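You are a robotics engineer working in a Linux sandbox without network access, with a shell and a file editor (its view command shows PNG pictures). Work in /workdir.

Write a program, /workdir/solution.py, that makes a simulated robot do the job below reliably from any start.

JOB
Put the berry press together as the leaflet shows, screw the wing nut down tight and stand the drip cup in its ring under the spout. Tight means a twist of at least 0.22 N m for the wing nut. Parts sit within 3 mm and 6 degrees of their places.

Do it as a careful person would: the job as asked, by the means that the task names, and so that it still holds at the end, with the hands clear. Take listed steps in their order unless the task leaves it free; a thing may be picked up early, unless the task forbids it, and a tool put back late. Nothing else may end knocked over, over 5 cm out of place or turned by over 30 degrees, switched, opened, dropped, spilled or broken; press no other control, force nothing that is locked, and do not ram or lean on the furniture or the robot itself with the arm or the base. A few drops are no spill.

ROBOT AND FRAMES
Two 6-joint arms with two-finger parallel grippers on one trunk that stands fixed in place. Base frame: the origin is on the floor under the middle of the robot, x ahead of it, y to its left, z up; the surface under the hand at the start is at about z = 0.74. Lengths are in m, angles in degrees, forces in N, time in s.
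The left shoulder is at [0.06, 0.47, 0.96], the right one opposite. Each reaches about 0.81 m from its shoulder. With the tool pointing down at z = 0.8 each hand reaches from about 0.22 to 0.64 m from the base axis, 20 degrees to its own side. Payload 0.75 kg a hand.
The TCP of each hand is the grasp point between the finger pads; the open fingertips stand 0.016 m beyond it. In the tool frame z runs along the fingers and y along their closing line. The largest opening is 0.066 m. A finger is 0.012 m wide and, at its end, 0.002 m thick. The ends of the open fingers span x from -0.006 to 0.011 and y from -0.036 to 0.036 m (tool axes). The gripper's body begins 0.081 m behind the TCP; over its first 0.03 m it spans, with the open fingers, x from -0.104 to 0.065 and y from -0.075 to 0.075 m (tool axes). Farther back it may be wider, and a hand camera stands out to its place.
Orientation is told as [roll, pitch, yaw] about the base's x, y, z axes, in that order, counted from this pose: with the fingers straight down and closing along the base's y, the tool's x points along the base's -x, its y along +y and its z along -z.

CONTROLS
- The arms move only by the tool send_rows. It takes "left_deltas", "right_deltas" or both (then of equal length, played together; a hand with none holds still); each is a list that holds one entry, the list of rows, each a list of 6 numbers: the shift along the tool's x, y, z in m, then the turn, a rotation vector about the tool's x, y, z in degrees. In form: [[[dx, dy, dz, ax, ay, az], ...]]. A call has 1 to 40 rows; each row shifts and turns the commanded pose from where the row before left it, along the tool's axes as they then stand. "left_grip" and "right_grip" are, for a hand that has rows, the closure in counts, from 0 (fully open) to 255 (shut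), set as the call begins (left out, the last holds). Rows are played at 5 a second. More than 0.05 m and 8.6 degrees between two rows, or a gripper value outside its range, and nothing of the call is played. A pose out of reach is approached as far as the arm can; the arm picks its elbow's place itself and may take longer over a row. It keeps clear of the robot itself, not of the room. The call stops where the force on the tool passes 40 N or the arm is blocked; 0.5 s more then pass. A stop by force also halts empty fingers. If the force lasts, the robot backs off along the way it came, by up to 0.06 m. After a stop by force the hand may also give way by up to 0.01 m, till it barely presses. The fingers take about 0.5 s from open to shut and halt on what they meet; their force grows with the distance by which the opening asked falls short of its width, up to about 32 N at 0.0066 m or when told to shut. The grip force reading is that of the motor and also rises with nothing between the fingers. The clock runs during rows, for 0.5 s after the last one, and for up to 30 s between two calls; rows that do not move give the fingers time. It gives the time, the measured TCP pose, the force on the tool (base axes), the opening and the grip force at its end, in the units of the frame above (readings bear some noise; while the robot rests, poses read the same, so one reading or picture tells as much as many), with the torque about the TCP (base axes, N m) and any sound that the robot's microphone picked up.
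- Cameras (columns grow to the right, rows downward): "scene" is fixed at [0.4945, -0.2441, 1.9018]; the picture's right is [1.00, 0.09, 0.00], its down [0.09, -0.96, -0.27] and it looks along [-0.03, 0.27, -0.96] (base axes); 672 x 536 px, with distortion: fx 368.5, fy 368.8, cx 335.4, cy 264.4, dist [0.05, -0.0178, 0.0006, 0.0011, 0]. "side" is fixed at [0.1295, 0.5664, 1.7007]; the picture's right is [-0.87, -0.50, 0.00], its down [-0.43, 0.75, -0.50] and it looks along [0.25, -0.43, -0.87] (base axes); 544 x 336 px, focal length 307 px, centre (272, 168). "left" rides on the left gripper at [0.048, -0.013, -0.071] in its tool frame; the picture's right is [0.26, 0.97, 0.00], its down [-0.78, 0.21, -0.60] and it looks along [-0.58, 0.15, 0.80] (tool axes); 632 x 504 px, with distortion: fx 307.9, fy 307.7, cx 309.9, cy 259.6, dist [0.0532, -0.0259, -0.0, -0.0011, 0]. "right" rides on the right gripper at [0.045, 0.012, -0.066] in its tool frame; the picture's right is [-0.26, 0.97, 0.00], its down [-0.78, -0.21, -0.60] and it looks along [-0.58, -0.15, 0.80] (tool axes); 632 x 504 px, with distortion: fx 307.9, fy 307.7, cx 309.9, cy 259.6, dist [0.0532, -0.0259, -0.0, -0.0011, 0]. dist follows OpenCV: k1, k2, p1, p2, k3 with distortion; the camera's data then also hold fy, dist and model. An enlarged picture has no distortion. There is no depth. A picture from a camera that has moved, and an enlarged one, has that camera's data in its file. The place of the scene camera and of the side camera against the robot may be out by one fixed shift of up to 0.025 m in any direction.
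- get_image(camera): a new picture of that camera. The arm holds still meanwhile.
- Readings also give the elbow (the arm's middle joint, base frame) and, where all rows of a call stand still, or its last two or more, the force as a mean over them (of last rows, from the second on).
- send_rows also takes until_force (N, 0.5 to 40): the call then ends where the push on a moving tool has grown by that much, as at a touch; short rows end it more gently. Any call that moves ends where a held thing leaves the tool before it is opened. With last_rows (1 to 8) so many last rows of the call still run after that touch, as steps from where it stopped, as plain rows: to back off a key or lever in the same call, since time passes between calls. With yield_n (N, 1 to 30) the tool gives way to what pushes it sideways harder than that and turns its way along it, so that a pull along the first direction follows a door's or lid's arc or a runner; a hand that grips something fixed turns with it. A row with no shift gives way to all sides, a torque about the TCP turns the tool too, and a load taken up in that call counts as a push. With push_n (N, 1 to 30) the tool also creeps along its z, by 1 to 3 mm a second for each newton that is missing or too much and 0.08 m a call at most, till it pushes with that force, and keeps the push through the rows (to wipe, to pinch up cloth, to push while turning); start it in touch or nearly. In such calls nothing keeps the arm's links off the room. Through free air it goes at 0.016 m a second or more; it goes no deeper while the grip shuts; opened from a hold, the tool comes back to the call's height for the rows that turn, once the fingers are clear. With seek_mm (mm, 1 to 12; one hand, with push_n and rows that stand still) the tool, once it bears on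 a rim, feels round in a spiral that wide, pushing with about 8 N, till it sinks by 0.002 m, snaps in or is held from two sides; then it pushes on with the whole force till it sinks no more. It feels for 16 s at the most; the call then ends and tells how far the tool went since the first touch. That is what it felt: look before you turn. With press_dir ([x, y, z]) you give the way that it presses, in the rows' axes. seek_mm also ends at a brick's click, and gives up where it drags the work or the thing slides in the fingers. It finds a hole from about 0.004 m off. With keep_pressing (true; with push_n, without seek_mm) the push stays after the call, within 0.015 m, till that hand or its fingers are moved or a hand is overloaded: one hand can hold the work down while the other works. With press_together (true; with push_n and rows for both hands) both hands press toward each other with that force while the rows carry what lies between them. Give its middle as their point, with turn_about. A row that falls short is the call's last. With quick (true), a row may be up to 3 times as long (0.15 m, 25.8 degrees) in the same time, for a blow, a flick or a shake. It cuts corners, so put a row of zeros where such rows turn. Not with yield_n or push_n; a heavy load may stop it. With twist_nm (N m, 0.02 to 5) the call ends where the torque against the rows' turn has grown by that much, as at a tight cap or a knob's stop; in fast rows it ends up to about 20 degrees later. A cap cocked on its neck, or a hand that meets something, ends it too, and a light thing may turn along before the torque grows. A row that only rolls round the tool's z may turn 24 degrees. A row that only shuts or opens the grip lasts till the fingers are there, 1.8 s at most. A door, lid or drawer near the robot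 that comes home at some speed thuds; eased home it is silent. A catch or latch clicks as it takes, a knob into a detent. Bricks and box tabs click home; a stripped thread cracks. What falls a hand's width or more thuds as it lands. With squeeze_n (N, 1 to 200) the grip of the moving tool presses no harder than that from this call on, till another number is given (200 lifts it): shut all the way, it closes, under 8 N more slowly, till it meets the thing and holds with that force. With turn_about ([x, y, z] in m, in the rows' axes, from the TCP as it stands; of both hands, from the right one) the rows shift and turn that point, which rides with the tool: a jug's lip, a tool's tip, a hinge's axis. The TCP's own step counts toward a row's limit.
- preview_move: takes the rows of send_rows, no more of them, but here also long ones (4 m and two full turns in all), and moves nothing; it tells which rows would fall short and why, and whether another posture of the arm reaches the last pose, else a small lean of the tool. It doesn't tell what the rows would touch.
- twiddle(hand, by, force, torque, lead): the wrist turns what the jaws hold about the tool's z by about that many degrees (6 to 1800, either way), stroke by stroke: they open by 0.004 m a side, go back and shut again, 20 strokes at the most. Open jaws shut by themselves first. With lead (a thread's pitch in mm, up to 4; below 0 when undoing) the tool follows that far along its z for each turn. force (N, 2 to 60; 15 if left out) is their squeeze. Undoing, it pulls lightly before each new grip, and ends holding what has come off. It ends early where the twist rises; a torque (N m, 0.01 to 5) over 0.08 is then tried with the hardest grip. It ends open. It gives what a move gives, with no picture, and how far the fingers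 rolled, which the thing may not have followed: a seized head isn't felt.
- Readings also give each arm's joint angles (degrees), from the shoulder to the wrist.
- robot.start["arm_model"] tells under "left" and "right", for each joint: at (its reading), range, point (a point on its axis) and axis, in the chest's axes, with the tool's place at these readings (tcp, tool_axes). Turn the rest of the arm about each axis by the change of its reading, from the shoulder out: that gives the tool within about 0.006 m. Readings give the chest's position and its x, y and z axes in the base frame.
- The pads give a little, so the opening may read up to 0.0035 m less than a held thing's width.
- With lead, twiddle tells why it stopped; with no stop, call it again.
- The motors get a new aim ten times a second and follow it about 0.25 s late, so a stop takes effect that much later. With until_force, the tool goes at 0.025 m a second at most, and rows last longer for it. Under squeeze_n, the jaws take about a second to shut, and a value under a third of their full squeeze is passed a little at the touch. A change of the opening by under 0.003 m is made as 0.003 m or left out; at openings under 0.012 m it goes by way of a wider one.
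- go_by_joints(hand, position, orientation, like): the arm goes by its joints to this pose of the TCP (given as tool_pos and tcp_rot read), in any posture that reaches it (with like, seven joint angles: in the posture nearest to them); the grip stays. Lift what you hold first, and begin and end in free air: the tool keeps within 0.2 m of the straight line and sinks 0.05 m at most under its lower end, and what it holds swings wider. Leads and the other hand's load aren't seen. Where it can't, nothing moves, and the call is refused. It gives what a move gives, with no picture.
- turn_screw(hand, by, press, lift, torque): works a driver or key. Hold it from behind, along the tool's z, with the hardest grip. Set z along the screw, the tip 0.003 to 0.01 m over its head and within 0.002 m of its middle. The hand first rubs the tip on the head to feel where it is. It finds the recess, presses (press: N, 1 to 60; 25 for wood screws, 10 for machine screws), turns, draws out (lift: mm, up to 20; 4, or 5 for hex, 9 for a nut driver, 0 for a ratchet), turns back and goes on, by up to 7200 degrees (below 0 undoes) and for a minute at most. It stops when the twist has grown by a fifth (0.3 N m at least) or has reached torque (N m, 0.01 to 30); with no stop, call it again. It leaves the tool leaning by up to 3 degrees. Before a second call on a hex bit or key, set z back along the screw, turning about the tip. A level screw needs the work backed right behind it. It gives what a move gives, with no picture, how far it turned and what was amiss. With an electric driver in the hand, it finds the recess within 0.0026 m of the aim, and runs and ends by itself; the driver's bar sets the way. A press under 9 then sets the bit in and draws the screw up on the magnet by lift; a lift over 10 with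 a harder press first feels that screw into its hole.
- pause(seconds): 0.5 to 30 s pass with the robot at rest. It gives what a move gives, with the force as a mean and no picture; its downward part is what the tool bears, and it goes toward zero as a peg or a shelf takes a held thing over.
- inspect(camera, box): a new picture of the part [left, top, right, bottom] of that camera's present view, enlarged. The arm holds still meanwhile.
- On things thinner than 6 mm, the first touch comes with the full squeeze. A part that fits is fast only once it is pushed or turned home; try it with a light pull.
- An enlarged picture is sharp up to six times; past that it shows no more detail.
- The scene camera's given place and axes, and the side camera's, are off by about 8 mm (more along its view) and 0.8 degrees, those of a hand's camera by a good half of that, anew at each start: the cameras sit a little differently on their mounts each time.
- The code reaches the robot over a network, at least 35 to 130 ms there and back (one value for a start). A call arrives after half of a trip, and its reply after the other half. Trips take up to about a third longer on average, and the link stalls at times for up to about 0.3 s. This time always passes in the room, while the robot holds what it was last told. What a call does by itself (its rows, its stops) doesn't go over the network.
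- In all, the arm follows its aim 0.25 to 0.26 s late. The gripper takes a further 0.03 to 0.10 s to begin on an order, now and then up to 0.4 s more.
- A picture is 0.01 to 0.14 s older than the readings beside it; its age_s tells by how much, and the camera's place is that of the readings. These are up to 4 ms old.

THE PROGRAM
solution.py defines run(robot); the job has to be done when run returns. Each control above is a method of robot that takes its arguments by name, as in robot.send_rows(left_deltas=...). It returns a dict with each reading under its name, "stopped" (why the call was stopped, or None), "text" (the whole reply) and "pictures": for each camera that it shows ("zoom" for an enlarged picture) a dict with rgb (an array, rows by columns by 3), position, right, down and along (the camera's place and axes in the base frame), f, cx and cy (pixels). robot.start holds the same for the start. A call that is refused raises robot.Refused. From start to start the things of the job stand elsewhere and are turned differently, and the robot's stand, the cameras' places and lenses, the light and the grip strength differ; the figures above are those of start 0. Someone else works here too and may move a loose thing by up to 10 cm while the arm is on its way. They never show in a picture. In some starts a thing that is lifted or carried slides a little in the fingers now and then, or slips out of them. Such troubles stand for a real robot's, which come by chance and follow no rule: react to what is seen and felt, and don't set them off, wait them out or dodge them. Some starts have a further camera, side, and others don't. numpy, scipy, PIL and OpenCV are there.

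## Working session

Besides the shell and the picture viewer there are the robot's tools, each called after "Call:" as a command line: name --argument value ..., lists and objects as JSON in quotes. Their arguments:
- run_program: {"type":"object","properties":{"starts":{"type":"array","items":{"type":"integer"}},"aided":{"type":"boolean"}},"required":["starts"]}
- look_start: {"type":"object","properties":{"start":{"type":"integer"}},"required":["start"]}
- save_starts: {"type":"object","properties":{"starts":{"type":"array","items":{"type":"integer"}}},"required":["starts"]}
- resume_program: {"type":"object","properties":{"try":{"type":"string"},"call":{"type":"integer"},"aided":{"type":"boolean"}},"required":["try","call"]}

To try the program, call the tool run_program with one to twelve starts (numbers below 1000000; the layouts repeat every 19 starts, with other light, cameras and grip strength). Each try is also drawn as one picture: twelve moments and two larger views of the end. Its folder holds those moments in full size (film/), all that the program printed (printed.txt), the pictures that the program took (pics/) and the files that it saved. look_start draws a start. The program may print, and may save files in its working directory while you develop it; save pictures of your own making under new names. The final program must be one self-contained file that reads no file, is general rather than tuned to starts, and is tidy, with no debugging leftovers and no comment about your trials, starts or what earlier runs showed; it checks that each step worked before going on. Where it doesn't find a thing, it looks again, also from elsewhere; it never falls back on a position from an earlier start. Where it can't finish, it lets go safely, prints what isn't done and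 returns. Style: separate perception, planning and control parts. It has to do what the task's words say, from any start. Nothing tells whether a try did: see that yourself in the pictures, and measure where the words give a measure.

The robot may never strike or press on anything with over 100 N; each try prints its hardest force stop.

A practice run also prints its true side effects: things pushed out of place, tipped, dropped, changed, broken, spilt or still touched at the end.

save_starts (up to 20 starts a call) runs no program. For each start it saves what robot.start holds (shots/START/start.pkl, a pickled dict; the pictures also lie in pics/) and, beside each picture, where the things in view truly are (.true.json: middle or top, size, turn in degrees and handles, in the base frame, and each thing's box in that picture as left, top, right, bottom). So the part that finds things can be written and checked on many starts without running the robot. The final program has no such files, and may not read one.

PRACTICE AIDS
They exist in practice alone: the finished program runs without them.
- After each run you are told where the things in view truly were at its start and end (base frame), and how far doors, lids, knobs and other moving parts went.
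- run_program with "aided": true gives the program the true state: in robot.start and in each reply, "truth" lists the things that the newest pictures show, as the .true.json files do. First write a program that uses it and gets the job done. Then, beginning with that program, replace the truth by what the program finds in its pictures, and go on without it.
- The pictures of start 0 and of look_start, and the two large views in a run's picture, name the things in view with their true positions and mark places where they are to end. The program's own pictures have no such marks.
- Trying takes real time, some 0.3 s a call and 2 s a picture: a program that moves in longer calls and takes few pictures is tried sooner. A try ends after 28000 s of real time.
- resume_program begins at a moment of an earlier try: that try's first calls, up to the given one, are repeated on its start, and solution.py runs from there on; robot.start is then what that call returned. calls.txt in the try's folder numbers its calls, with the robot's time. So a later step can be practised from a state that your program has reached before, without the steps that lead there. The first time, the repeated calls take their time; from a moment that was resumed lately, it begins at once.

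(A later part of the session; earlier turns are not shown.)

```bash
cd /workdir; cat src/60_job.py
```

```text
# ======================================================================================
# Control: the steps of the job
# ======================================================================================

PARKED = {"left": np.array([35, -30, 75, 0, 100, 0]) * DEG, "right": np.array([-35, -30, 75, 0, 100, 0]) * DEG}

FINAL_TWIST = 0.40  # N m: well over the leaflet's 0.22, and too little to drag the press along

SEARCH_POINTS = np.array([(x, y, TABLE_Z) for x, y in ((0.3, 0.1), (0.3, 0.45), (0.55, 0.5), (0.58, 0.2))])

TRIAL_RADII = np.array([0, 0, 1, 1, 1.2, 1.4, 0, 1.6, 1.8, 2, 1, 2.2, 2.4, 2.6, 1.5, 2.8, 3, 3.2]) * MM


class Job:
    def __init__(self, robot):
        self.arms = {hand: Arm(robot, hand) for hand in HANDS}
        self.eyes = Eyes(robot)
        self.world, self.planner, self.active = None, None, None
        self.goals, self.tight, self.troubles, self.searched = [], False, [], {}

    def travel(self, arm, q):
        """Moves an arm through free air, once the other is out of the way."""
        if self.active is not arm:
            self.park()
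        self.active = arm
        if np.isnan(q).any():
            raise Trouble(f"the {arm.name} arm cannot reach")
        arm.follow(self.planner.route(arm, q))

    def park(self):
        """Takes the working arm out of the way and out of the scene camera's view."""
        arm = self.active
        if arm is not None:
            if not arm.has_part():
                arm.held, end = None, self.planner.way_out(arm)
                if end is not None:
                    arm.through([end], free=False)
            arm.follow(self.planner.route(arm, PARKED[arm.name]))
            arm.anchor()
        self.active = None

    def prepare(self):
        """Clears the view, surveys the table and measures the errors of both arms."""
        if self.world is None:
            for arm in self.arms.values():
                arm.follow([arm.q - np.array([0, 8, 0, 0, 0, 0]) * DEG, PARKED[arm.name]])
            self.eyes.survey()
            self.world = self.eyes.world
            self.planner = Planner(self.world, {hand: arm.kin for hand, arm in self.arms.items()})
        for arm in self.arms.values():
            arm.calibration = self.world.calibration
            self.calibrate(arm)
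        for hand, arm in self.arms.items():
            arm.kin = self.planner.kinematics[hand] = arm.kin.with_limits(arm.offsets, arm.offsets)
        self.eyes.settle_survey()
        self.goals = [goal for step in leaflet_goals(self.world.press) for goal in self.planner.hardest_first(step)]
        return True

    def calibrate(self, arm):
        """Looks at the press from three different postures, and from more if it is hard to make out."""
        visited, good = [], 0
        for distances in ((0.30, 0.26, 0.28), (0.24, 0.33)):
            looks = []
            for distance in distances:
                visited.append(self.planner.new_vantage(arm, apply(self.world.press, DISH_FLOOR * Z), distance, visited))
                self.travel(arm, visited[-1])
                looks.append((self.eyes.hand_view(arm), copy.copy(arm)))
            self.eyes.learn_mount(arm, [view for view, _ in looks])
            for view, then in looks:
                then.camera = arm.camera
                good += self.eyes.calibrate(then, view)
                log("offsets", arm.name, r1(arm.offsets, 1 / DEG), r1(then.q, 1 / DEG, 0))  #D
            if good >= 2:
                return
        raise Trouble(f"the {arm.name} hand's camera does not find the press")

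    def approach(self, plan, parts):
        """Has a chain of holds planned for one of the parts, and goes over it with a hand near that part.

        Returns the chain, or None if there is none.
        """
        chain, planner = plan(parts), self.planner.stretched()
        for _ in range(4):
            if chain is None:
                break
            log("=====", describe(chain))  #D
            take = chain[0]
            arm, part, tool = self.arms[take.hand], take.site, take.tool(take.pose)
            self.travel(arm, planner.stand_off(arm, take))
            part.fresh = False
            self.eyes.see_part(arm, part, neighbours=True)
            chain = plan([part], [arm.name], tool) or plan(parts)
            if chain and (chain[0].hand, chain[0].site) == (arm.name, part):
                take = chain[0]
                near = shifted(take.tool(take.pose), 1.2 * APPROACH * take.room)
                if (np.linalg.norm(step_between(tool, near)[3:]) > 25 * DEG
                        or planner.line_gap(arm, near, take.opening) < 2 * MM):
                    self.travel(arm, planner.stand_off(arm, take))
                log("chain", describe(chain))  #D
                return chain
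        return None

    def reach(self, take):
        """Brings the fingers to just in front of a part, after a last look at it; returns the tool's pose on it."""
        arm, part = self.arms[take.hand], take.site
        relative = inverse(part.T) @ take.pose
        arm.set_opening(take.opening)
        arm.through([shifted(take.tool(take.pose), share * APPROACH * take.room) for share in (1.2, 1)], 20 * MM)
        self.eyes.see_part(arm, part)
        check_truth(self, part, "near")  #D
        tool = take.tool(part.T @ relative)
        arm.through([shifted(tool, distance * MM * take.room) for distance in (30, 18)])
        arm.through([shifted(tool, 6 * MM * take.room)])
        return tool

    def drag(self, hold):
        """Hooks a fingertip into a part and slides it along the table."""
        arm, part, shift = self.arms[hold.hand], hold.site, hold.lift[0]
        tool = self.reach(hold)
        hooked = shifted(tool, -HOOK_DEPTH * Z)
        log("drag from", r1(arm.miss(tool, FINGERTIP)), r1(arm.force, 1), r1(arm.q, 1 / DEG), r1(hold.lift[0]))  #D
        arm.through([tool, hooked], 4 * MM, free=False)
        log("hooked", r1(arm.miss(tool, FINGERTIP)), r1(arm.force, 1))  #D
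        snap("hooked", self.eyes.hand_view(arm), [])  #D
        arm.through([shifted(hooked, shift)], 5 * MM, free=False)
        log("dragged", r1(arm.miss(shifted(tool, shift), FINGERTIP)), r1(arm.force, 1))  #D
        snap("dragged", self.eyes.hand_view(arm), [])  #D
        arm.through([shifted(tool, shift + APPROACH * Z)], free=False)
        self.survey(part.kind)
        if any(np.linalg.norm(other.middle - part.middle) < 10 * MM for other in self.world.loose(part.kind)):
            raise Trouble(f"the {part.kind.name} has not followed the fingertips")

    def pick(self, take):
        """Takes up a part."""
        arm, part = self.arms[take.hand], take.site
        part.T = take.pose
        tool = self.reach(take)
        arm.through([tool], free=False)
        log("at part", r1(arm.pose[:3, :3].T @ arm.miss(tool, PAD)))  #D
        arm.close(part.kind, take.width)
        log("closed", r1([arm.opening, take.width]))  #D
        if not -4.5 * MM < arm.opening - take.width < 3 * MM:
            arm.release(take)
            self.world.letdowns.append(part)
            raise Trouble(f"the fingers did not close on the {part.kind.name}")
        arm.held, arm.take, arm.grasp = part, take, pinched(part, inverse(part.T) @ arm.pose, take.grasp)
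        arm.through([shifted(tool, step) for step in take.lift], free=False)
        if part.kind is HOOP:
            self.check_grasp(arm, self.eyes.hand_view(arm))

    def check_grasp(self, arm, view):
        """Looks at the part in the fingers; tells whether it can be made out. A hoop that has begun to tip will go on."""
        seen = self.eyes.see_held(arm, view)
        swivel = angle_between(arm.grasp[:3, 2], arm.take.grasp[:3, 2])
        if arm.held.kind is HOOP and swivel > (12 + 3 * len(self.troubles)) * DEG:
            snap("droop", view, [(arm.held.shape, arm.held_pose)])  #D
            raise Trouble("the hoop hangs down in the fingers")
        return seen

    def hoist(self, arm):
        arm.through([self.planner.raised(arm, arm.aimed_pose)], 20 * MM, free=False)

    def lay_back(self, arm):
        """Leaves the held part where it was taken. While it props the hand up, the hand draws away from its far end."""
        (first, *onward), away = self.planner.way_back(arm)
        self.travel(arm, arm.kin.solve(first))
        drawn = 0.0
        with contextlib.suppress(Trouble):
            for T in onward:
                arm.through([shifted(T, drawn * away)], 8 * MM, free=False)
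                drawn += np.clip(2 * (arm.miss(arm.aimed_pose, PAD)[2] - 8 * MM), 0, 25 * MM)
                log("  lay", r1(arm.miss(arm.aimed_pose, PAD)), r1([drawn]), r1(arm.force, 1))  #D
        arm.release(arm.take)

    def sight(self, arm, put):
        """Looks at the held part and the press; returns the part's seat as it appears to this arm."""
        for _ in range(2):
            view = self.eyes.hand_view(arm)
            held = self.check_grasp(arm, view)
            press = self.eyes.see_press(arm, view) if put.site.in_press else None
            keep_look(self, arm, view, press)  #D
            if press is None:
                return put.pose
            if held and press.quality > 0.5:
                return press.T @ inverse(self.world.press) @ put.pose
            if held and press.seen < 0.05:
                return put.pose
        raise Trouble(f"the {arm.held.kind.name} and its place cannot be made out")

    def hover(self, arm, put):
        """Carries the held part to the start of its approach; returns its seat as seen from there.

        The hoop may tip in the fingers, so it comes to the press from high above, after a look at it.
        """
        start = arm.holding_at(shifted(put.pose, put.site.approach[0]))
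        if arm.held.kind is HOOP and put.site.in_press:
            self.hoist(arm)
            self.travel(arm, arm.kin.solve(self.planner.raised(arm, start)))
            self.check_grasp(arm, self.eyes.hand_view(arm))
        self.travel(arm, arm.kin.solve(shifted(start, 8 * MM * Z)))
        arm.through([start])
        return self.sight(arm, put)

    def feel_in(self, arm, put, seat):
        """Tries spots round the seat, lightly, till the part passes the rim; returns the seat where it did."""
        entry, setbacks = put.site.entry, min(len(self.troubles), 3)
        for k, radius in enumerate(TRIAL_RADII):
            spot = shifted(seat, (1 + 0.25 * setbacks) * radius * turn((2.4 * k + len(self.troubles)) * Z) @ X)
            for height in (6, 3, 1) if k % 3 == 0 else (3, 1):
                arm.through([arm.holding_at(spot, entry + height * MM)])
            log("try", k, off(arm, seat))  #D
            if arm.lower(spot, max(entry - 11 * MM, -3 * MM)) < entry - min(6 * MM, 0.6 * entry):
                log("in", k, off(arm, seat))  #D
                return spot
            arm.through([arm.holding_at(spot, entry + (6 if k % 3 < 2 else 10) * MM)], 4 * MM, free=False)
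            if k % 3 == 2:
                seat = self.sight(arm, put)
        raise Trouble(f"the {arm.held.kind.name} does not go in")

    def insert(self, arm, put, seat):
        """Takes the held part from the start of its approach down onto its seat."""
        goal = put.site
        arm.through([arm.holding_at(shifted(seat, shift)) for shift in goal.approach[:-1]])
        arm.through([arm.holding_at(shifted(seat, goal.approach[-1]))])
        if arm.is_caught():
            raise Trouble(f"the {arm.name} hand is caught on the way to the {goal.kind.name}'s place")
        seat = self.sight(arm, put)
        checkpoint(self, goal.name, put=put, seat=seat)  #D
        if goal.in_press:
            seat = self.feel_in(arm, put, seat)
            for _ in range(6):
                before = arm.height_over(seat)
                if before < 9 * MM or arm.lower(seat, 4 * MM, 10 * MM) > before - 3 * MM:
                    break
        height = arm.lower(seat, -3 * MM if goal.in_press else -24 * MM)
        log("down", off(arm, seat))  #D
        if goal.in_press and height > np.clip(goal.entry - 10 * MM, 7 * MM, 18 * MM):
            raise Trouble(f"the {goal.kind.name} does not go all the way down")
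        if height < -15 * MM:
            raise Trouble(f"nothing bears the {goal.kind.name} there")
        if goal.kind is not CUP or not goal.in_press:
            arm.through([arm.holding_at(seat, height - 1 * MM)], free=False)

    def put(self, put, goal):
        """Leaves the held part where planned. If it has moved in the fingers, its way to the goal is planned anew."""
        arm = self.arms[put.hand]
        for _ in range(3):
            seat = self.hover(arm, put)
            slip = step_between(put.grasp @ frame(PAD), arm.grasp @ frame(PAD))
            log("slip", rs(slip))  #D
            if np.linalg.norm(slip[:3]) < 4 * MM and np.linalg.norm(slip[3:]) < 5 * DEG:
                break
            planned, put = put, self.planner.plan_held(arm, goal, put.site is goal) or put
            log("anew", describe([put]))  #D
            if put is planned:
                break
        else:
            seat = self.hover(arm, put)
        try:
            self.insert(arm, put, seat)
        except Trouble:
            if goal.kind is not HOOP:
                arm.through([arm.holding_at(shifted(seat, shift)) for shift in put.site.approach[::-1]], free=False)
            raise
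        self.let_go(arm, put)

    def let_go(self, arm, put):
        part, goal = arm.held, put.site
        part.T = put.pose if goal.in_press else self.world.rest(part.kind, arm.held_pose, 9 * Z)
        part.placed, part.fresh, goal.part = goal.in_press, False, part
        arm.release(put)
        if not goal.in_press:
            return
        seat, step = self.eyes.see_seated(arm, part)
        if sits(part.kind, step):
            return
        if part.kind is CUP and step is not None and len(self.troubles) < 4:
            self.take_out(arm, put, shifted(seat, step[:3] + np.cross(step[3:], CUP.height * Z)))
            raise Trouble("the drip cup rides on the edge of its ring")
        self.inspect(arm, goal)

    def take_out(self, arm, put, pose):
        """Grips the part that has just been let go, at the pose where it is seen, and takes it back along its approach."""
        goal, tool = put.site, arm.holding_at(pose)
        arm.through([shifted(tool, 8 * MM * put.room)])
        arm.through([tool], free=False)
        arm.close(goal.kind, put.width)
        arm.held, goal.part = goal.part, None
        arm.held.placed = False
        arm.through([shifted(tool, shift) for shift in goal.approach[::-1]], free=False)

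    def inspect(self, arm, goal):
        """Looks from elsewhere at a part that was not seen to sit. If it then turns up loose, its goal is open again."""
        part, visited = goal.part, [arm.q]
        for _ in range(2):
            visited.append(self.planner.new_vantage(arm, part.middle, 0.2, visited))
            self.travel(arm, visited[-1])
            if sits(part.kind, self.eyes.see_seated(arm, part)[1]):
                return
        log("DOUBT", goal.name)  #D
        part.placed = False
        self.survey()
        if sum(other.kind is part.kind for other in self.world.parts) == part.kind.count:
            goal.part = None
            raise Trouble(f"the {part.kind.name} has not stayed in its place")
        part.placed, goal.doubtful = True, True
        self.world.parts.append(part)

    def run_down(self, arm, crank, nut, look):
        """Cranks the nut down its thread till about a turn is left; returns its foot as it appears to this arm.

        The fingertips begin on the far side, and after each trouble behind the other wing.
        """
        T = look()
        angle = heading(T) + 90 * DEG
        angle += math.pi * (len(self.troubles) + (np.dot([math.cos(angle), math.sin(angle), 0], crank.slant) < 0))
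        for rise in (40, 22, 0):
            arm.through([crank.tool(T[:3, 3] + rise * MM * Z, angle)], free=rise > 0)
        for _ in range(14):
            turns = min((nut.T[2, 3] - self.world.press[2, 3] - STACK_TOP - 2.2 * MM) / PITCH, 1)
            if turns < 0.1:
                return T[:3, 3]
            shares = np.linspace(0, turns, math.ceil(36 * turns) + 1)[1:]
            arm.through([crank.tool(T[:3, 3] - share * PITCH * Z, angle - share * 2 * math.pi) for share in shares],
                        10 * MM, free=False)
            if turns < 1:
                return T[:3, 3] - turns * PITCH * Z
            T = look()
            if abs(wrap(angle - 12 * DEG - heading(T), math.pi)) > 35 * DEG:
                raise Trouble("the wing nut has not followed the fingertips")
        raise Trouble("the wing nut does not go down its thread")

    def draw_tight(self, arm, crank, foot, friction):
        """Pushes the wing on in short steps, each from where the fingertips have got to, till the twist is high enough."""
        bias, swing = friction
        twist, spun, before = 0.0, 0.0, apply(arm.pose, crank.contact) - foot
        for _ in range(110):
            lever_arm = apply(arm.pose, crank.contact) - foot
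            angle, radius = math.atan2(lever_arm[1], lever_arm[0]), np.linalg.norm(lever_arm[:2])
            ahead = np.array([math.sin(angle), -math.cos(angle), 0])
            twist = radius * ((bias - arm.force) @ ahead - abs(swing @ ahead))
            spun, before = spun + (lever_arm - before) @ ahead / crank.RADIUS, lever_arm
            log("  draw", round(angle / DEG), round(spun / DEG), r1([radius, lever_arm[2]]), "twist", round(twist, 2), r1(arm.force, 1), r1(arm.miss(arm.aimed_pose, FINGERTIP)))  #D
            if twist > FINAL_TWIST:
                return
            stray = crank.point(foot - Z * PITCH * min(spun / (2 * math.pi), 1), angle) - foot - lever_arm
            lag = arm.miss(arm.aimed_pose, FINGERTIP)
            if stray[2] < -7 * MM or lag[2] > 26 * MM:
                raise Trouble("the fingertips ride up on the wing nut")
            if spun > 2.2 * 2 * math.pi or np.linalg.norm(lag) > 88 * MM:
                break
            stride = 6.5 * MM if twist < 0.15 else (6.5 - 3.5 * abs(unit(swing) @ ahead)) * MM
            arm.through([shifted(arm.aimed_pose, stride * ahead + 0.5 * stray)], free=False)
        raise Trouble("the wing nut does not get tight")

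    def tighten(self, nut):
        """Screws the nut down with the shut fingertips behind one of its wings."""
        crank = self.planner.crank(nut.T[:3, 3])
        arm = self.arms[crank.hand]
        over = crank.tool(nut.T[:3, 3] + 40 * MM * Z, math.atan2(*(nut.T[:3, 3] - arm.kin.shoulder)[1::-1]))
        self.travel(arm, arm.kin.solve(over))
        arm.set_opening(0)
        friction, look = arm.friction(), functools.partial(self.eyes.see_nut, arm, nut, [])
        try:
            self.draw_tight(arm, crank, self.run_down(arm, crank, nut, look), friction)
        finally:
            eased = shifted(arm.pose, 4 * MM * unit(np.cross(Z, arm.pose[:3, 3] - nut.middle)))
            arm.through([eased], free=False)
            arm.through([shifted(eased, 40 * MM * Z), over], free=False)
        look()
        if nut.T[2, 3] - self.world.press[2, 3] > STACK_TOP + 4 * MM:
            raise Trouble("the wing nut is stuck above the washer")
        self.tight = True
        self.survey()
        return True

    def next_goal(self, kind):
        return next(goal for goal in self.goals if goal.kind is kind and goal.part is None)

    def carry(self, parts, planner, away=()):
        """Takes one of the parts one stage on its way; tells whether there was a way."""
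        goal = self.next_goal(parts[0].kind)
        chain = self.approach(functools.partial(planner.plan, goal, away=away), parts)
        if chain:
            self.pick(chain[0])
            self.put(chain[1], goal)
        return bool(chain)

    def pull(self, parts):
        """Drags one of the parts into reach; tells whether there was a way."""
        chain = self.approach(self.planner.drag, parts)
        if chain:
            self.drag(chain[0])
        return bool(chain)

    def fetch(self, parts, away=()):
        """Moves one of the parts on; tells whether there was a way. For a far one the arm stretches, or drags it."""
        means = [lambda: self.carry(parts, self.planner.stretched(), away), lambda: self.pull(parts)]
        if len(self.troubles) % 2:
            means.reverse()
        return self.carry(parts, self.planner, away) or any(attempt() for attempt in means)

    def make_room(self, parts, goal):
        """Carries off a part that may be in the way; tells whether there was one."""
        others, points = self.planner.in_the_way(parts, goal)
        return any(self.carry([other], self.planner, points) for other in others[:4])

    def find(self, kind):
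        """The loose parts of a kind. If none is known, looks again from above and then with the hands' cameras."""
        if not self.world.loose(kind):
            self.survey(kind)
        for arm, point in itertools.product(self.arms.values(), SEARCH_POINTS):
            if self.world.loose(kind):
                break
            with contextlib.suppress(Trouble):
                side, visited = np.sign(arm.kin.shoulder[1]), self.searched.setdefault((arm.name, *point), [])
                visited.append(self.planner.new_vantage(arm, point * [1, side, 1], 0.3, visited))
                self.travel(arm, visited[-1])
                arm.set_opening(FULL_OPENING)
                self.eyes.search(arm, kind)
        if not self.world.loose(kind):
            raise Missing(f"no {kind.name} is to be found")
        return self.world.loose(kind)

    def advance(self, goal):
        """Makes one move toward a goal; tells whether it is met."""
        if goal.part is None:
            parts = self.find(goal.kind)
            if not (self.fetch(parts) or self.make_room(parts, goal)):
                raise Missing(f"no {goal.kind.name} can be brought to its place")
        return goal.part is not None

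    def look_ahead(self):
        """Gets a part out from behind the press while it can still be reached; tells whether all is done that can be."""
        return not any(self.fetch([part], [self.world.press[:3, 3]]) for part in self.planner.shadowed(self.goals))

    def recover(self, direct):
        """Gets back to a known state: a held part is built in, or else put down and the table looked over again."""
        arm = self.active
        if arm is not None and arm.has_part():
            if arm.held.kind is HOOP and np.linalg.norm((arm.pose - self.world.press)[:2, 3]) < 0.2:
                self.hoist(arm)
            self.eyes.see_held(arm, self.eyes.hand_view(arm))
            goal = self.next_goal(arm.held.kind)
            direct = direct and goal is next(other for other in self.goals if other.part is None)
            put = None if goal.kind is HOOP else self.planner.plan_held(arm, goal, direct)
            if put is None:
                self.lay_back(arm)
            else:
                self.put(put, goal)
            if goal.part is not None:
                return
        if self.world is not None:
            self.survey()

    def survey(self, wanted=None):
        """Clears the view and looks the table over again."""
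        self.park()
        before = self.world.press
        self.eyes.survey(wanted)
        for goal in self.goals:
            goal.seat = self.world.press @ inverse(before) @ goal.seat

    def persist(self, name, step, tries):
        """Repeats a step till it tells that it is done, and recovers from trouble on the way."""
        self.troubles, upset = [], False
        for _ in range(tries):
            try:
                if upset:
                    self.recover(direct=len(self.troubles) % 2)
                upset = False
                if step():
                    return
            except (Trouble, np.linalg.LinAlgError) as trouble:
                print(f"{name}: {trouble}")
                log("TROUBLE", name, trouble)  #D
                self.troubles, upset = self.troubles + [trouble], True
                if sum(isinstance(earlier, Missing) for earlier in self.troubles) == 3:
                    break
        raise Trouble(f"{name} did not work out")

    def assemble(self):
        self.persist("looking round", self.prepare, 3)
        checkpoint(self, "ready")  #D
        with contextlib.suppress(Trouble):
            self.persist("looking ahead", self.look_ahead, 8)
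        for goal in self.goals:
            log("#####", goal.name)  #D
            self.persist(goal.name, functools.partial(self.advance, goal), 20)
            if goal.kind is NUT:
                checkpoint(self, "nut on")  #D
                with contextlib.suppress(Trouble):
                    self.persist("tightening", functools.partial(self.tighten, goal.part), 5)

    def finish(self):
        """Sets down what a hand still holds, takes the hands clear and tells what is not done."""
        for _ in range(2):
            with contextlib.suppress(Trouble):
                if self.active is not None and self.active.has_part():
                    self.recover(direct=False)
        with contextlib.suppress(Trouble):
            self.park()
        undone = [goal.name for goal in self.goals if goal.part is None] if self.goals else ["all steps"]
        undone += ["tightening the wing nut"] * (not self.tight)
        unsure = [goal.name for goal in self.goals if goal.doubtful]
        print("Not done: " + ", ".join(undone) if undone else "The press is together, the nut is tight, the cup is in its ring.")
        if unsure:
            print("Built in, but not seen to sit: " + ", ".join(unsure))


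def sits(kind, step):
    """Whether a part that is seen this step from its seat, if it is seen at all, is in its place."""
    return (step is not None and np.linalg.norm(step[:2]) < 3.5 * MM and abs(step[2]) < 4 * MM
            and np.linalg.norm(step[3:]) < (2.7 if kind is CUP else 4) * DEG)


def pinched(part, touch, planned):
    """The tool's pose in a part's frame once the fingers have squared and centred the part between them."""
    if part.kind.fold:
        touch = turned_about(touch, apply(touch, PAD), turn_vector(turn_between(touch[:3, 1], planned[:3, 1])))
    across = touch[:3, 1]
    return shifted(touch, across * (across @ (apply(planned, PAD) - apply(touch, PAD))))


def run(robot):
    job = Job(robot)
    try:
        job.assemble()
    except Trouble as trouble:
        print(f"Giving up: {trouble}")
    finally:
        job.finish()
```

```bash
cd /workdir; cat src/38_eyes.py src/37_detect.py src/36_world.py
```

```text
class Eyes:
    """Takes pictures and keeps the world up to date."""

    def __init__(self, robot):
        self.robot, self.world = robot, None
        self.tints = {hand: white_point(robot.start["pictures"][hand]["rgb"]) for hand in HANDS}
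        self.scene_used, self.blind = None, {}

    def overhead(self):
        """A sharp view of the whole table, joined from enlarged pictures of the scene camera."""
        wide = self.robot.get_image(camera="scene")["pictures"]["scene"]
        whole = View(wide, 1)
        pixels = whole.project(np.array(list(itertools.product((0.18, 0.84), (-0.8, 0.8), (TABLE_Z, TABLE_Z + 0.08)))))
        full = np.array([whole.width, whole.height])
        size = full // 3.5
        low, high = np.clip(pixels.min(0), 0, full - size), np.clip(pixels.max(0), size, full)
        counts = np.ceil((high - low - 8) / (size - 8)).astype(int)
        corners = itertools.product(*(np.linspace(low[k], high[k] - size[k], counts[k]) for k in range(2)))
        tiles = [self.robot.inspect(camera="scene", box=[int(value) for value in (*corner, *(corner + size))])
                 ["pictures"]["zoom"] for corner in np.floor(list(corners))]
        picture = overhead_picture(wide, tiles)
        return View(picture, white_point(picture["rgb"][250:750, 400:1700]))

    def survey(self, wanted=None):
        """Finds the press and the fixtures at first, and every time the parts that are not yet in place.

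        If no part of a wanted kind is plain to see, one of an odd colour or a doubtful one will do.
        """
        view = self.overhead()
        if self.world is None:
            pictures = [picture for name, picture in self.robot.start["pictures"].items() if name != "scene"]
            calibration = find_press(view, [View(picture, white_point(picture["rgb"])) for picture in pictures])
            if calibration is None:
                raise Trouble("the press is not to be seen")
            self.world = World(calibration)
        if not self.world.fixtures:
            find_fixtures(view, self.world)
        view.T = self.world.calibration.scene
        self.world.parts = [part for part in self.world.parts if part.placed]
        if self.scene_used is not None:
            self.follow_press(view)
        detect_all(view, self.world)
        for look, least in ((view, 0.5), (view.lenient(), 0.58), (view, 0.42)):
            if wanted is not None and not self.world.loose(wanted):
                detect(look, self.world, wanted, lying=True, least=least)
        if self.scene_used is None:
            self.world.note_extent()
            self.world.note_extent(bare_table(view, self.world))
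        self.scene_used = view.T
        log("survey", [(part.kind.name[:6], round(float(part.merit), 2)) for part in self.world.parts if not part.placed and part.merit < 0.7], len(self.world.parts))  #D
        snap("survey", view, [(item.shape, item.T) for item in self.world.fixtures + self.world.parts])  #D

    def search(self, arm, kind):
        """Looks for a kind of part with a hand's camera."""
        view = self.hand_view(arm)
        view.usable = ~self.blind[arm.name]
        for look in (view, view.lenient()):
            if not self.world.loose(kind):
                detect(look, self.world, kind, lying=True, least=0.6)
        snap("search", view, [(item.shape, item.T) for item in self.world.loose(kind)])  #D

    def follow_press(self, view):
        """Finds the press again in an overhead view, as it may have been pushed."""
        T, others = self.world.press, self.world.sights([self.world.press_item])
        poses = [T @ upright((0, 0, 0), yaw * DEG) for yaw in range(-15, 16, 3)]
        cov = spread((10 * MM, 10 * MM, 0.1 * MM), (0.02 * DEG, 0.02 * DEG, 5 * DEG))
        for _, start in slide_search(view, PRESS, poses, 45 * MM, resolution=400)[:1]:
            fit = refine(view, PRESS, T, cov, others, start, reach=10)
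            step = step_between(T, fit.T)
            log("follow", round(fit.quality, 2), rs(step))  #D
            if fit.quality > 0.55 and (np.linalg.norm(step[:3]) > 2 * MM or abs(step[5]) > 1 * DEG):
                self.world.move_press(fit.T)

    def settle_survey(self):
        """Moves what the survey found by what has since been learnt of the scene camera's place."""
        change = self.world.calibration.scene @ inverse(self.scene_used)
        for item in self.world.fixtures + self.world.parts:
            shift = apply(change, item.T[:3, 3]) - item.T[:3, 3]
            item.T = moved(item.T, np.r_[shift[:2], 0, 0, 0, heading(change)])
        self.world.extent = apply(change, np.insert(self.world.extent, 2, TABLE_Z, axis=1))[:, :2]

    def hand_view(self, arm):
        picture = self.robot.get_image(camera=arm.name)["pictures"][arm.name]
        DBG["pic"] = picture  #D
        return View(picture, exposed_white(picture["rgb"], self.tints[arm.name]), arm.pose @ arm.camera)

    def hiding(self, arm, without=()):
        """What may hide something from a hand's camera."""
        own = [(fingers(round(arm.opening / MM)), arm.pose)]
        if arm.held is not None and arm.held not in without:
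            own.append((arm.held.shape, arm.held_pose))
        return own + self.world.sights([*without, arm.held])

    def learn_mount(self, arm, views):
        """Corrects the place of a hand's camera by the outline of the open fingers, which are dark in all views."""
        level = np.clip(np.max([view.rgb.mean(2) for view in views], axis=0), 0.33, 0.75) - 0.25
        self.blind[arm.name] = cv2.dilate(np.uint8(level < 0.2), np.ones((9, 9))) > 0
        view = copy.copy(views[0])
        view.rgb, view.T = np.dstack([level] * 3), arm.camera
        cov = spread_about(np.eye(4), view.eye, spread((5 * MM, 5 * MM, 8 * MM), 0.5 * DEG, view.T[:3, :3]))
        shape, fit = fingers(round(arm.opening / MM)), Fit(np.eye(4), cov)
        for reach in (30, 30, 12):
            fit = refine(view, shape, np.eye(4), cov, start=fit.T, reach=reach)
        log("mount", arm.name, round(fit.quality, 2), rs(step_between(np.eye(4), fit.T)))  #D
        if fit.quality > 0.6:
            arm.camera = inverse(fit.T) @ arm.camera

    def see_press(self, arm, view, radius=0.0):
        """The press as it appears to this arm now."""
        T, others = self.world.press, self.hiding(arm, [self.world.press_item])
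        cov, start = self.world.calibration.doubt(arm, T), T
        if radius:
            for _, start in slide_search(view, PRESS, [T], radius, others, resolution=400):
                start = refine(view, PRESS, T, cov, others, start, reach=25).T
        fit = refine(view, PRESS, T, cov, others, start)
        log("press", round(fit.quality, 2), round(fit.seen, 2), rs(step_between(T, fit.T)), r1(fit.sigma()[:3], d=2))  #D
        return fit

    def calibrate(self, arm, view):
        """Learns the arm's errors from a look at the press."""
        view.T = arm.pose @ arm.camera
        fit = self.see_press(arm, view, 45 * MM)
        snap("calibrate", view, [(PRESS, fit.T)], self.hiding(arm, [self.world.press_item]))  #D
        if fit.quality > 0.5:
            self.world.calibration.learn(arm, fit, self.world.press)
        return fit.quality > 0.5

    def see_item(self, arm, view, item, hops=9):
        """The best fit of a thing on the table near where it is thought to be."""
        others, fits = self.hiding(arm, [item]), []
        shift, lean, radius = (1.5 * MM, 2 * DEG, 6 * MM) if item.fresh else (4 * MM, 6 * DEG, 26 * MM)
        for guess in [self.world.levelled(item.kind, item.T)] + ([] if item.fresh else self.other_leans(item)):
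            slope = 0.4 * DEG + min(lean, 0.5 * angle_between(guess[:3, 2], Z))
            own = spread_about(guess, apply(guess, item.shape.middle), spread(shift, (slope, slope, 4 * DEG)))
            cov = self.world.calibration.doubt(arm, guess, own)
            for _, start in slide_search(view, item.shape, [guess], radius, others, resolution=600):
                fits.append(thorough_fit(view, item.shape, guess, cov, others, start, 6 * MM * view.scale(item.middle), hops))
        return best_of(fits, Fit(item.T, None))

    def other_leans(self, item):
        """Poses that the scene camera can hardly tell from the one it gave."""
        up, eye = item.T[:3, 2], self.world.calibration.scene[:3, 3]
        lean = angle_between(up, Z)
        if item.kind is None or lean < 8 * DEG:
            return []
        leans = np.array([45, 60, 75, 90]) * DEG if lean > 30 * DEG else [0.0]
        return [self.world.rest(item.kind, turned_about(item.T, item.middle, unit(np.cross(Z, up)) * (other - lean)), eye)
                for other in leans]

    def see_part(self, arm, part, neighbours=False):
        """Measures a loose part from close by, and if asked the things round it."""
        view = self.hand_view(arm)
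        keep("part", raw=view.raw, pic={k:x for k,x in DBG['pic'].items() if k!='rgb'}, VT=view.T, tint=self.tints[arm.name], opening=arm.opening, pose=arm.pose, T=part.T, kind=part.kind.name, truth=DBG["truth"]) if DBG.get("keep") else 0  #D
        fit = self.see_item(arm, view, part)
        log("see", part.kind.name, round(fit.quality, 2), round(fit.seen, 2), rs(step_between(part.T, fit.T)))  #D
        snap(f"see {fit.quality:.2f}", view, [(part.shape, fit.T)], self.hiding(arm, [part]))  #D
        if fit.merit < 0.42:
            self.world.letdowns.append(part)
            raise Trouble(f"the {part.kind.name} is not where it was")
        part.T, part.fresh = fit.T, True
        for item in self.world.fixtures + self.world.parts if neighbours else ():
            if item is not part and not item.placed and item.distance(part.middle[None])[0] < 90 * MM:
                fit = self.see_item(arm, view, item, hops=1)
                if fit.quality > 0.6 and fit.seen > (0.5 if item.kind else 0.2):
                    item.T = fit.T

    def see_held(self, arm, view):
        """Measures how the part sits in the fingers, where it may have swivelled; tells whether it can be made out."""
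        part, T, pad = arm.held, arm.held_pose, apply(arm.pose, PAD)
        others = self.hiding(arm, [part])
        view = view.lenient() if part.kind is HOOP else view  # The hoop mirrors the colours round it.

        def fitted(guess, shift, swing, handicap, hops=12):
            own = spread((shift, 0.7 * MM, shift), (1.5 * DEG, swing, 1.5 * DEG), arm.pose[:3, :3])
            fit = thorough_fit(view, part.shape, guess, spread_about(guess, pad, own), others, hops=hops)
            fit.merit -= handicap
            return fit

        fit = best_of([fitted(T, 1.5 * MM, 2 * DEG, 0.0), fitted(T, 5 * MM, 9 * DEG, 0.05)])
        if fit.quality < 0.5:
            guesses = [turned_about(T, pad, arm.pose[:3, 1] * angle * DEG) for angle in range(-96, 97, 8)]
            far = best_of([fitted(guess, 4 * MM, 4 * DEG, 0.0, 1) for guess in guesses])
            fit = best_of([fit, fitted(far.T, 3 * MM, 3 * DEG, 0.12)])
        log("held", round(fit.quality, 2), round(fit.support, 2), rs(step_between(inverse(arm.grasp), inverse(arm.pose) @ fit.T)), r1(fit.sigma()[:3], d=2))  #D
        if fit.quality > 0.45:
            arm.grasp = inverse(fit.T) @ arm.pose
        return fit.quality > 0.45

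    def see_nut(self, arm, nut, press_fits):
        """The wing nut on the spindle as it appears to this arm. It may have turned and sunk.

        Little of the press shows from so near, so its fits are gathered and the best of them counts.
        """
        view = self.hand_view(arm)
        press_fits.append(self.see_press(arm, view))
        press, others = best_of(press_fits).T, self.hiding(arm, [nut])
        height = (inverse(self.world.press) @ nut.T)[2, 3]
        poses = [press @ upright((0, 0, height), yaw * DEG) for yaw in range(0, 180, 5)]
        cov, fits = spread((1.2 * MM, 1.2 * MM, 4 * MM), (1 * DEG, 1 * DEG, 5 * DEG)), []
        for _, start in slide_search(view, nut.shape, poses, 4 * MM, others, resolution=900)[:3]:
            fits.append(thorough_fit(view, nut.shape, frame(poses[0][:3, 3], start[:3, :3]), cov, others, start, hops=6))
        fit = best_of(fits, Fit(nut.T, cov))
        log("nut", round(fit.quality, 2), round(fit.seen, 2), rs(step_between(np.eye(4), inverse(press) @ fit.T)), round(heading(fit.T) / DEG, 1), r1(fit.sigma()[:3], d=2), true_of(NUT, nut.middle))  #D
        snap(f"nut {fit.quality:.2f}", view, [(PRESS, press), (nut.shape, fit.T)], self.hiding(arm, [nut, self.world.press_item]))  #D
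        keep("nut", raw=view.raw, pic={k:x for k,x in DBG['pic'].items() if k!='rgb'}, VT=view.T, tint=self.tints[arm.name], opening=arm.opening, pose=arm.pose, T=nut.T, press=press, truth=DBG["truth"]) if DBG.get("keep") else 0  #D
        if fit.merit < 0.4:
            raise Trouble("the wing nut is not to be seen on the spindle")
        nut.T = self.world.press @ inverse(press) @ fit.T
        return fit.T

    def see_seated(self, arm, part):
        """The seat of a built-in part as it appears to this arm, and the step from it to the part if that is seen."""
        view = self.hand_view(arm)
        press = self.see_press(arm, view)
        seat = press.T @ inverse(self.world.press) @ part.T
        cov = spread(2 * MM, 4 * DEG) if part.kind is CUP else spread(0.8 * MM, 1 * DEG)
        fit = thorough_fit(view, part.shape, seat, cov, self.hiding(arm, [part]), hops=3)
        step = step_between(seat, fit.T)
        log("seated", round(fit.quality, 2), round(fit.support, 2), round(fit.seen, 2), rs(step))  #D
        check_truth(None, part, "seated")  #D
        snap(f"seated {fit.quality:.2f}", view, [(PRESS, press.T), (part.shape, fit.T)], self.hiding(arm, [part, self.world.press_item]))  #D
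        return seat, step if fit.quality > 0.45 else None
ON_TABLE = spread((5 * MM, 5 * MM, 1 * MM), (0.1 * DEG, 0.1 * DEG, 2 * DEG))


def press_guesses(view):
    """Rough poses of the press, from the largest red patches in a view."""
    mask = cv2.morphologyEx(np.uint8(view.colour_map("red") > 0.5), cv2.MORPH_OPEN, np.ones((5, 5)))
    _, _, stats, middles = cv2.connectedComponentsWithStats(mask)
    for k in np.argsort(-stats[1:, 4])[:2] + 1:
        place = view.at_height(middles[k], TABLE_Z + DISH_FLOOR)[0] - DISH_FLOOR * Z
        poses = [upright(place, yaw * DEG) for yaw in range(0, 360, 6)]
        for _, T in slide_search(view, PRESS, poses, 25 * MM, resolution=400)[:1]:
            yield T


def find_press(view, others=()):
    """A first calibration from the press in the overhead view, or None. Other views may show where to look."""
    for source in (view, *others):
        for T in press_guesses(source):
            calibration = Calibration(view.T, T)
            fit = refine(view, PRESS, T, calibration.doubt(None, T), reach=10 if source is view else 30)
            if fit.quality > (0.55 if source is view else 0.45):
                calibration.learn(None, fit, T)
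                return calibration
    return None


def find_fixtures(view, world):
    """Finds the two trays beside the press and the leaflet behind it. The trays level the scene camera."""
    calibration, found = world.calibration, []
    for shape, places in ((RACK, [(-0.3, 0)]), (TRAY, [(0.33, 0)]), (LEAFLET, [(-0.22, 0.27), (0, 0.27), (0.22, 0.27)])):
        view.T, hits = calibration.scene, []
        for x, y in places:
            poses = [world.press @ upright([x, y, 0], yaw * DEG) for yaw in range(-21, 22, 3)]
            hits += slide_search(view, shape, poses, 130 * MM, resolution=300)[:1]
        for _, T in sorted(hits, key=lambda pair: -pair[0])[:1]:
            fit = refine(view, shape, T, calibration.doubt(None, T, ON_TABLE), reach=14)
            if fit.quality > 0.45:
                found.append((shape, inverse(view.T) @ fit.T))
                if shape is not LEAFLET:
                    calibration.learn(None, fit, T, ON_TABLE)
    view.T = calibration.scene
    for shape, seen in found:
        T = view.T @ seen
        world.fixtures.append(Item(shape, upright([*T[:2, 3], TABLE_Z], heading(T))))


def bare_table(view, world):
    """Points of the smooth grey surface that reaches in between the things, kept well inside its edges."""
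    log = np.log(cv2.resize(view.rgb, None, fx=0.25, fy=0.25, interpolation=cv2.INTER_AREA) + 0.03)
    rough = cv2.morphologyEx(log, cv2.MORPH_GRADIENT, np.ones((3, 3))).max(2)
    plain = (np.abs(np.diff(log, axis=2)).max(2) < 0.08) & (np.abs(log[..., 1]) < 0.5) & (rough < 0.06)
    _, labels = cv2.connectedComponents(cv2.erode(np.uint8(plain), np.ones((2, 2))), connectivity=4)
    cells = np.argwhere(cv2.erode(np.uint8(plain), np.ones((7, 7))))[::5]
    points, labels = view.at_height(4.0 * cells[:, ::-1], TABLE_Z), labels[tuple(cells.T)]
    return points[np.isin(labels, labels[world.on_table(points, -20 * MM)]), :2]


def fit_resting(view, world, kind, T, others, worth):
    """Refines a rough pose of a part on the table, and rates how well it explains the picture."""
    lying = T[2, 2] < 0.9
    for again in range(2):
        start = world.rest(kind, T, view.eye)
        slope = 7 * DEG if lying else 1 * DEG + 0.3 * angle_between(start[:3, 2], Z)
        cov = spread_about(start, start[:3, 3] if lying else apply(start, kind.shape.middle),
                           spread((3 * MM, 3 * MM, 1.5 * MM), (slope, slope, 6 * DEG)))
        fit = refine(view, kind.shape, start, cov, others)
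        T = fit.T
        if fit.merit < 0.35:
            break
        if kind is HOOP and not again:
            turns = [T @ upright((0, 0, 0), yaw * DEG) for yaw in range(0, 180, 3)]
            T = slide_search(view, LUGS, turns, 0, resolution=1000)[0][1]
    contour = Contour(view, kind.shape, fit.T, others, 100)
    if len(contour) < 12:
        return Fit(T, cov)
    fit.merit *= min(1.0, 0.15 + view.sample(worth, (contour.pixels - 3 * contour.normals)[None]).mean())
    if kind is STAVE:
        beyond = (contour.pixels + 4 * contour.normals)[None]
        outside = view.sample(np.uint8(view.outline(kind.shape, fit.T)), beyond) == 0
        spill = view.sample(view.colour_map(kind.colour), beyond) * (view.sample(worth, beyond) > 0.9)
        fit.merit *= 1 - 0.6 * spill[outside].sum() / (outside.sum() + 1)
        if 0.12 < fit.T[2, 2] < 0.9 and not world.props_up(kind, fit.T):
            fit.merit *= 0.8
    inside = np.min([item.distance(apply(fit.T, kind.points)) for item in world.items()], axis=0)
    inside = (inside < -1.5 * MM) & (apply(fit.T, kind.points)[:, 2] > TABLE_Z + 10 * MM)
    fit.merit *= 1 - min(0.5, 2 * inside.mean())
    fit.merit *= 0.8 ** sum(item.kind is kind and np.linalg.norm(item.middle - apply(fit.T, kind.shape.middle)) < 25 * MM
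                            for item in world.letdowns)
    return fit


def detect(view, world, kind, lying=False, least=0.5):
    """Adds to the world the parts of a kind that it lacks and that the view shows."""
    worth = np.ones((view.height, view.width), np.float32)
    for item in world.items():
        if item.kind or item.shape in (PRESS_BULK, LEAFLET):
            worth[view.outline(item.shape, item.T)] = 0.0 if item.kind is kind else 0.45
    cell = float(np.clip(4 * MM * (view.eye[2] - TABLE_Z) / kind.height, 25 * MM, 110 * MM))
    cells = [np.array([x, y, TABLE_Z]) for x in np.arange(0.16 + cell, 0.8 + cell, 1.8 * cell)
             for y in np.arange(-0.8 + cell, 0.8 + cell, 1.8 * cell)]
    hunches = {}
    while sum(part.kind is kind for part in world.parts) < kind.count:
        others, fresh = world.sights(), cv2.integral(view.colour_map(kind.colour) * (worth > 0.9))
        for k, place in enumerate(cells):
            if k not in hunches:
                hunches[k] = [fit_resting(view, world, kind, T, others, worth)
                              for T in rough_poses(view, kind, place, cell, lying, worth, fresh)]
        best = best_of(itertools.chain(*hunches.values()))
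        if best is None or best.merit < least:
            return
        part = Item(kind.shape, best.T, kind)
        part.merit = best.merit  #D
        world.parts.append(part)
        worth[view.outline(part.shape, part.T)] = 0
        hunches = {k: fits for k, fits in hunches.items()
                   if all(np.linalg.norm(apply(fit.T, kind.shape.middle) - part.middle) > 55 * MM for fit in fits)}


def rough_poses(view, kind, place, cell, lying, worth, fresh):
    """Likely poses of a kind near a place. fresh sums up the unexplained pixels of its colour."""
    middle = place + Z * kind.height / 2
    pixel, scale = view.project(middle), view.scale(middle)
    (u0, v0), (u1, v1) = (np.clip(pixel + side * cell * scale, 0, (view.width, view.height)).astype(int)
                          for side in (-1, 1))
    if view.depth(middle) < 0.05 or fresh[v1, u1] - fresh[v0, u1] - fresh[v1, u0] + fresh[v0, u0] < 1e-4 * scale ** 2:
        return []
    found = []
    for postures in kind.postures if lying else kind.postures[:1]:
        poses = [frame(place - R @ kind.shape.middle * [1, 1, 0] + Z * (4 * MM - (kind.shape.corners @ R[2]).min()), R)
                 for R in postures]
        found += slide_search(view, kind.shape, poses, cell, worth=worth)[:3 if kind is STAVE else 1]
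    bar = max([0.25] + [0.75 * score for score, _ in found])
    return [T for score, T in found if score > bar]


def detect_all(view, world):
    """Looks for all missing parts that are plain to see."""
    for kind in (PLATE, SIEVE, CUP, SPACER, WASHER, NUT, HOOP, STAVE):
        detect(view, world, kind, least=0.66 if kind is STAVE else 0.5)
    detect(view, world, STAVE, lying=True, least=0.6)
class Item:
    """A thing on the table: a fixture, or a part if it has a kind.

    A placed part is built in. A fresh one has been measured from close by.
    """

    def __init__(self, shape, T, kind=None):
        self.shape, self.T, self.kind = shape, T, kind
        self.placed = False
        self.fresh = False

    @property
    def middle(self):
        return apply(self.T, self.shape.middle)

    def distance(self, points):
        return self.shape.distance(apply(inverse(self.T), points))


class World:
    """What is known of the things on the table. letdowns holds the parts that were not where they seemed to be."""

    def __init__(self, calibration):
        self.calibration = calibration
        self.fixtures, self.parts, self.extent = [], [], np.zeros((0, 2))
        self.press_item = Item(PRESS_BULK, calibration.press)
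        self.letdowns = []

    @property
    def press(self):
        return self.calibration.press

    def move_press(self, T):
        for part in self.parts:
            if part.placed:
                part.T = T @ inverse(self.press) @ part.T
        self.calibration.press = T

    def loose(self, kind):
        return [part for part in self.parts if part.kind is kind and not part.placed]

    def items(self, without=()):
        self.press_item.T = self.press
        return [item for item in [self.press_item] + self.fixtures + self.parts if item not in without]

    def sights(self, without=()):
        """Shapes and poses of what may hide something."""
        return [(item.shape, item.T) for item in self.items(without)]

    def note_extent(self, points=np.zeros((0, 2))):
        """Whatever lies between things that stand on the table, or between points of it, is table too."""
        feet = [apply(item.T, item.shape.solids[0].corners) for item in self.items() if not item.placed]
        points = np.vstack([self.extent, points] + [foot[foot[:, 2] < TABLE_Z + 12 * MM, :2] for foot in feet])
        self.extent = points[ConvexHull(points).vertices]

    def on_table(self, points, margin=10 * MM):
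        sides = ConvexHull(self.extent).equations
        return (points[:, :2] @ sides[:, :2].T + sides[:, 2]).max(1) < -margin

    def ground(self, points, slabs_only=False):
        """Height of the table, or of a low fixture on it, under each point."""
        levels = TABLE_Z + np.arange(0.5, 22) * MM
        probes = np.repeat(np.array(points, float)[..., None, :], len(levels), axis=-2)
        probes[..., 2] = levels
        inside = np.any([solid.distance(apply(inverse(item.T), probes)) < 0 for item in self.items(self.parts)
                         for solid in item.shape.solids[:1 if slabs_only else None]], axis=0)
        return TABLE_Z + (inside * np.arange(1, len(levels) + 1)).max(-1) * MM

    def level_places(self, radius, cell=2 * MM):
        """Points, a centimetre apart, round which the table or a slab on it is level within a radius."""
        corner, heights = np.array([0.1, -0.62]), np.zeros((350, 620), np.uint8)
        solids = [apply(item.T, solid.corners) for item in self.items(self.parts) for solid in item.shape.solids]
        for corners in sorted(solids, key=lambda corners: corners[:, 2].max()):
            if corners[:, 2].min() < TABLE_Z + 25 * MM:
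                outline = cv2.convexHull(np.int32((corners[:, 1::-1] - corner[::-1]) / cell))
                cv2.fillConvexPoly(heights, outline, round((corners[:, 2].max() - TABLE_Z) / MM) + 10)
        disc = cv2.getStructuringElement(cv2.MORPH_ELLIPSE, (2 * round(radius / cell) + 1,) * 2)
        level = (cv2.erode(heights, disc) == cv2.dilate(heights, disc)) & (heights < 35)
        points = np.c_[corner + 5 * cell * np.argwhere(level[::5, ::5]), np.zeros(level[::5, ::5].sum())]
        points = points[self.on_table(points, radius)]
        points[:, 2] = self.ground(points)
        return points[points[:, 2] < self.ground(points, slabs_only=True) + MM]

    def rest(self, kind, T, eye):
        """The pose moved along the line of sight onto the ground, and tipped as the ground demands."""
        for _ in range(2):
            points, middle = apply(T, kind.points), apply(T, kind.shape.middle)
            if kind is STAVE or kind is WASHER:
                lowest = points[points[:, 2] < points[:, 2].min() + 3 * MM]
                gaps = lowest[:, 2] - np.percentile(self.ground(lowest, kind is STAVE), 65 if kind is STAVE else 95)
            else:
                gaps, arms = points[:, 2] - self.ground(points), np.c_[np.ones(len(points)), (points - middle)[:, :2]]
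                plane = linprog([1, 0, 0], -arms, gaps, bounds=[(None, None), (-0.4, 0.4), (-0.4, 0.4)]).x
                T, gaps = turned_about(T, middle, [plane[2], -plane[1], 0]), gaps + arms[:, 1:] @ plane[1:]
            T = shifted(T, (middle - eye) / (eye[2] - middle[2]) * gaps.min())
        return T

    def misfit(self, kind, T):
        """How far a part that rests on the table or a slab seems to float over it, by errors of measuring."""
        points = apply(T, kind.points)
        lowest = points[points[:, 2] < points[:, 2].min() + 3 * MM]
        gap = lowest[:, 2].min() - np.percentile(self.ground(lowest, slabs_only=True), 65)
        return gap if gap < 5 * MM else 0.0

    def levelled(self, kind, T):
        """The pose set upright, if it is nearly so and the ground bears the part all round; else the pose as it is."""
        if kind is None or angle_between(T[:3, 2], Z) > (8 if kind is STAVE else 25) * DEG:
            return T
        middle = apply(T, kind.shape.middle)
        level = turned_about(T, middle, turn_vector(turn_between(T[:3, 2], Z)))
        feet = apply(level, kind.points[kind.points[:, 2] < 4 * MM])
        heights = self.ground(feet, slabs_only=kind is STAVE)
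        bearings = np.sort(np.arctan2(*(feet - middle)[heights > heights.max() - MM].T[1::-1]))
        return level if np.diff(np.r_[bearings, bearings[0] + 2 * math.pi]).max() < 160 * DEG else T

    def props_up(self, kind, T):
        """Whether anything stands near enough to the raised part of a leaning body to bear it."""
        points = apply(T, kind.points)
        points = points[points[:, 2] > points[:, 2].min() + 7 * MM]
        return any(item.distance(points).min() < 6 * MM for item in self.items())
```

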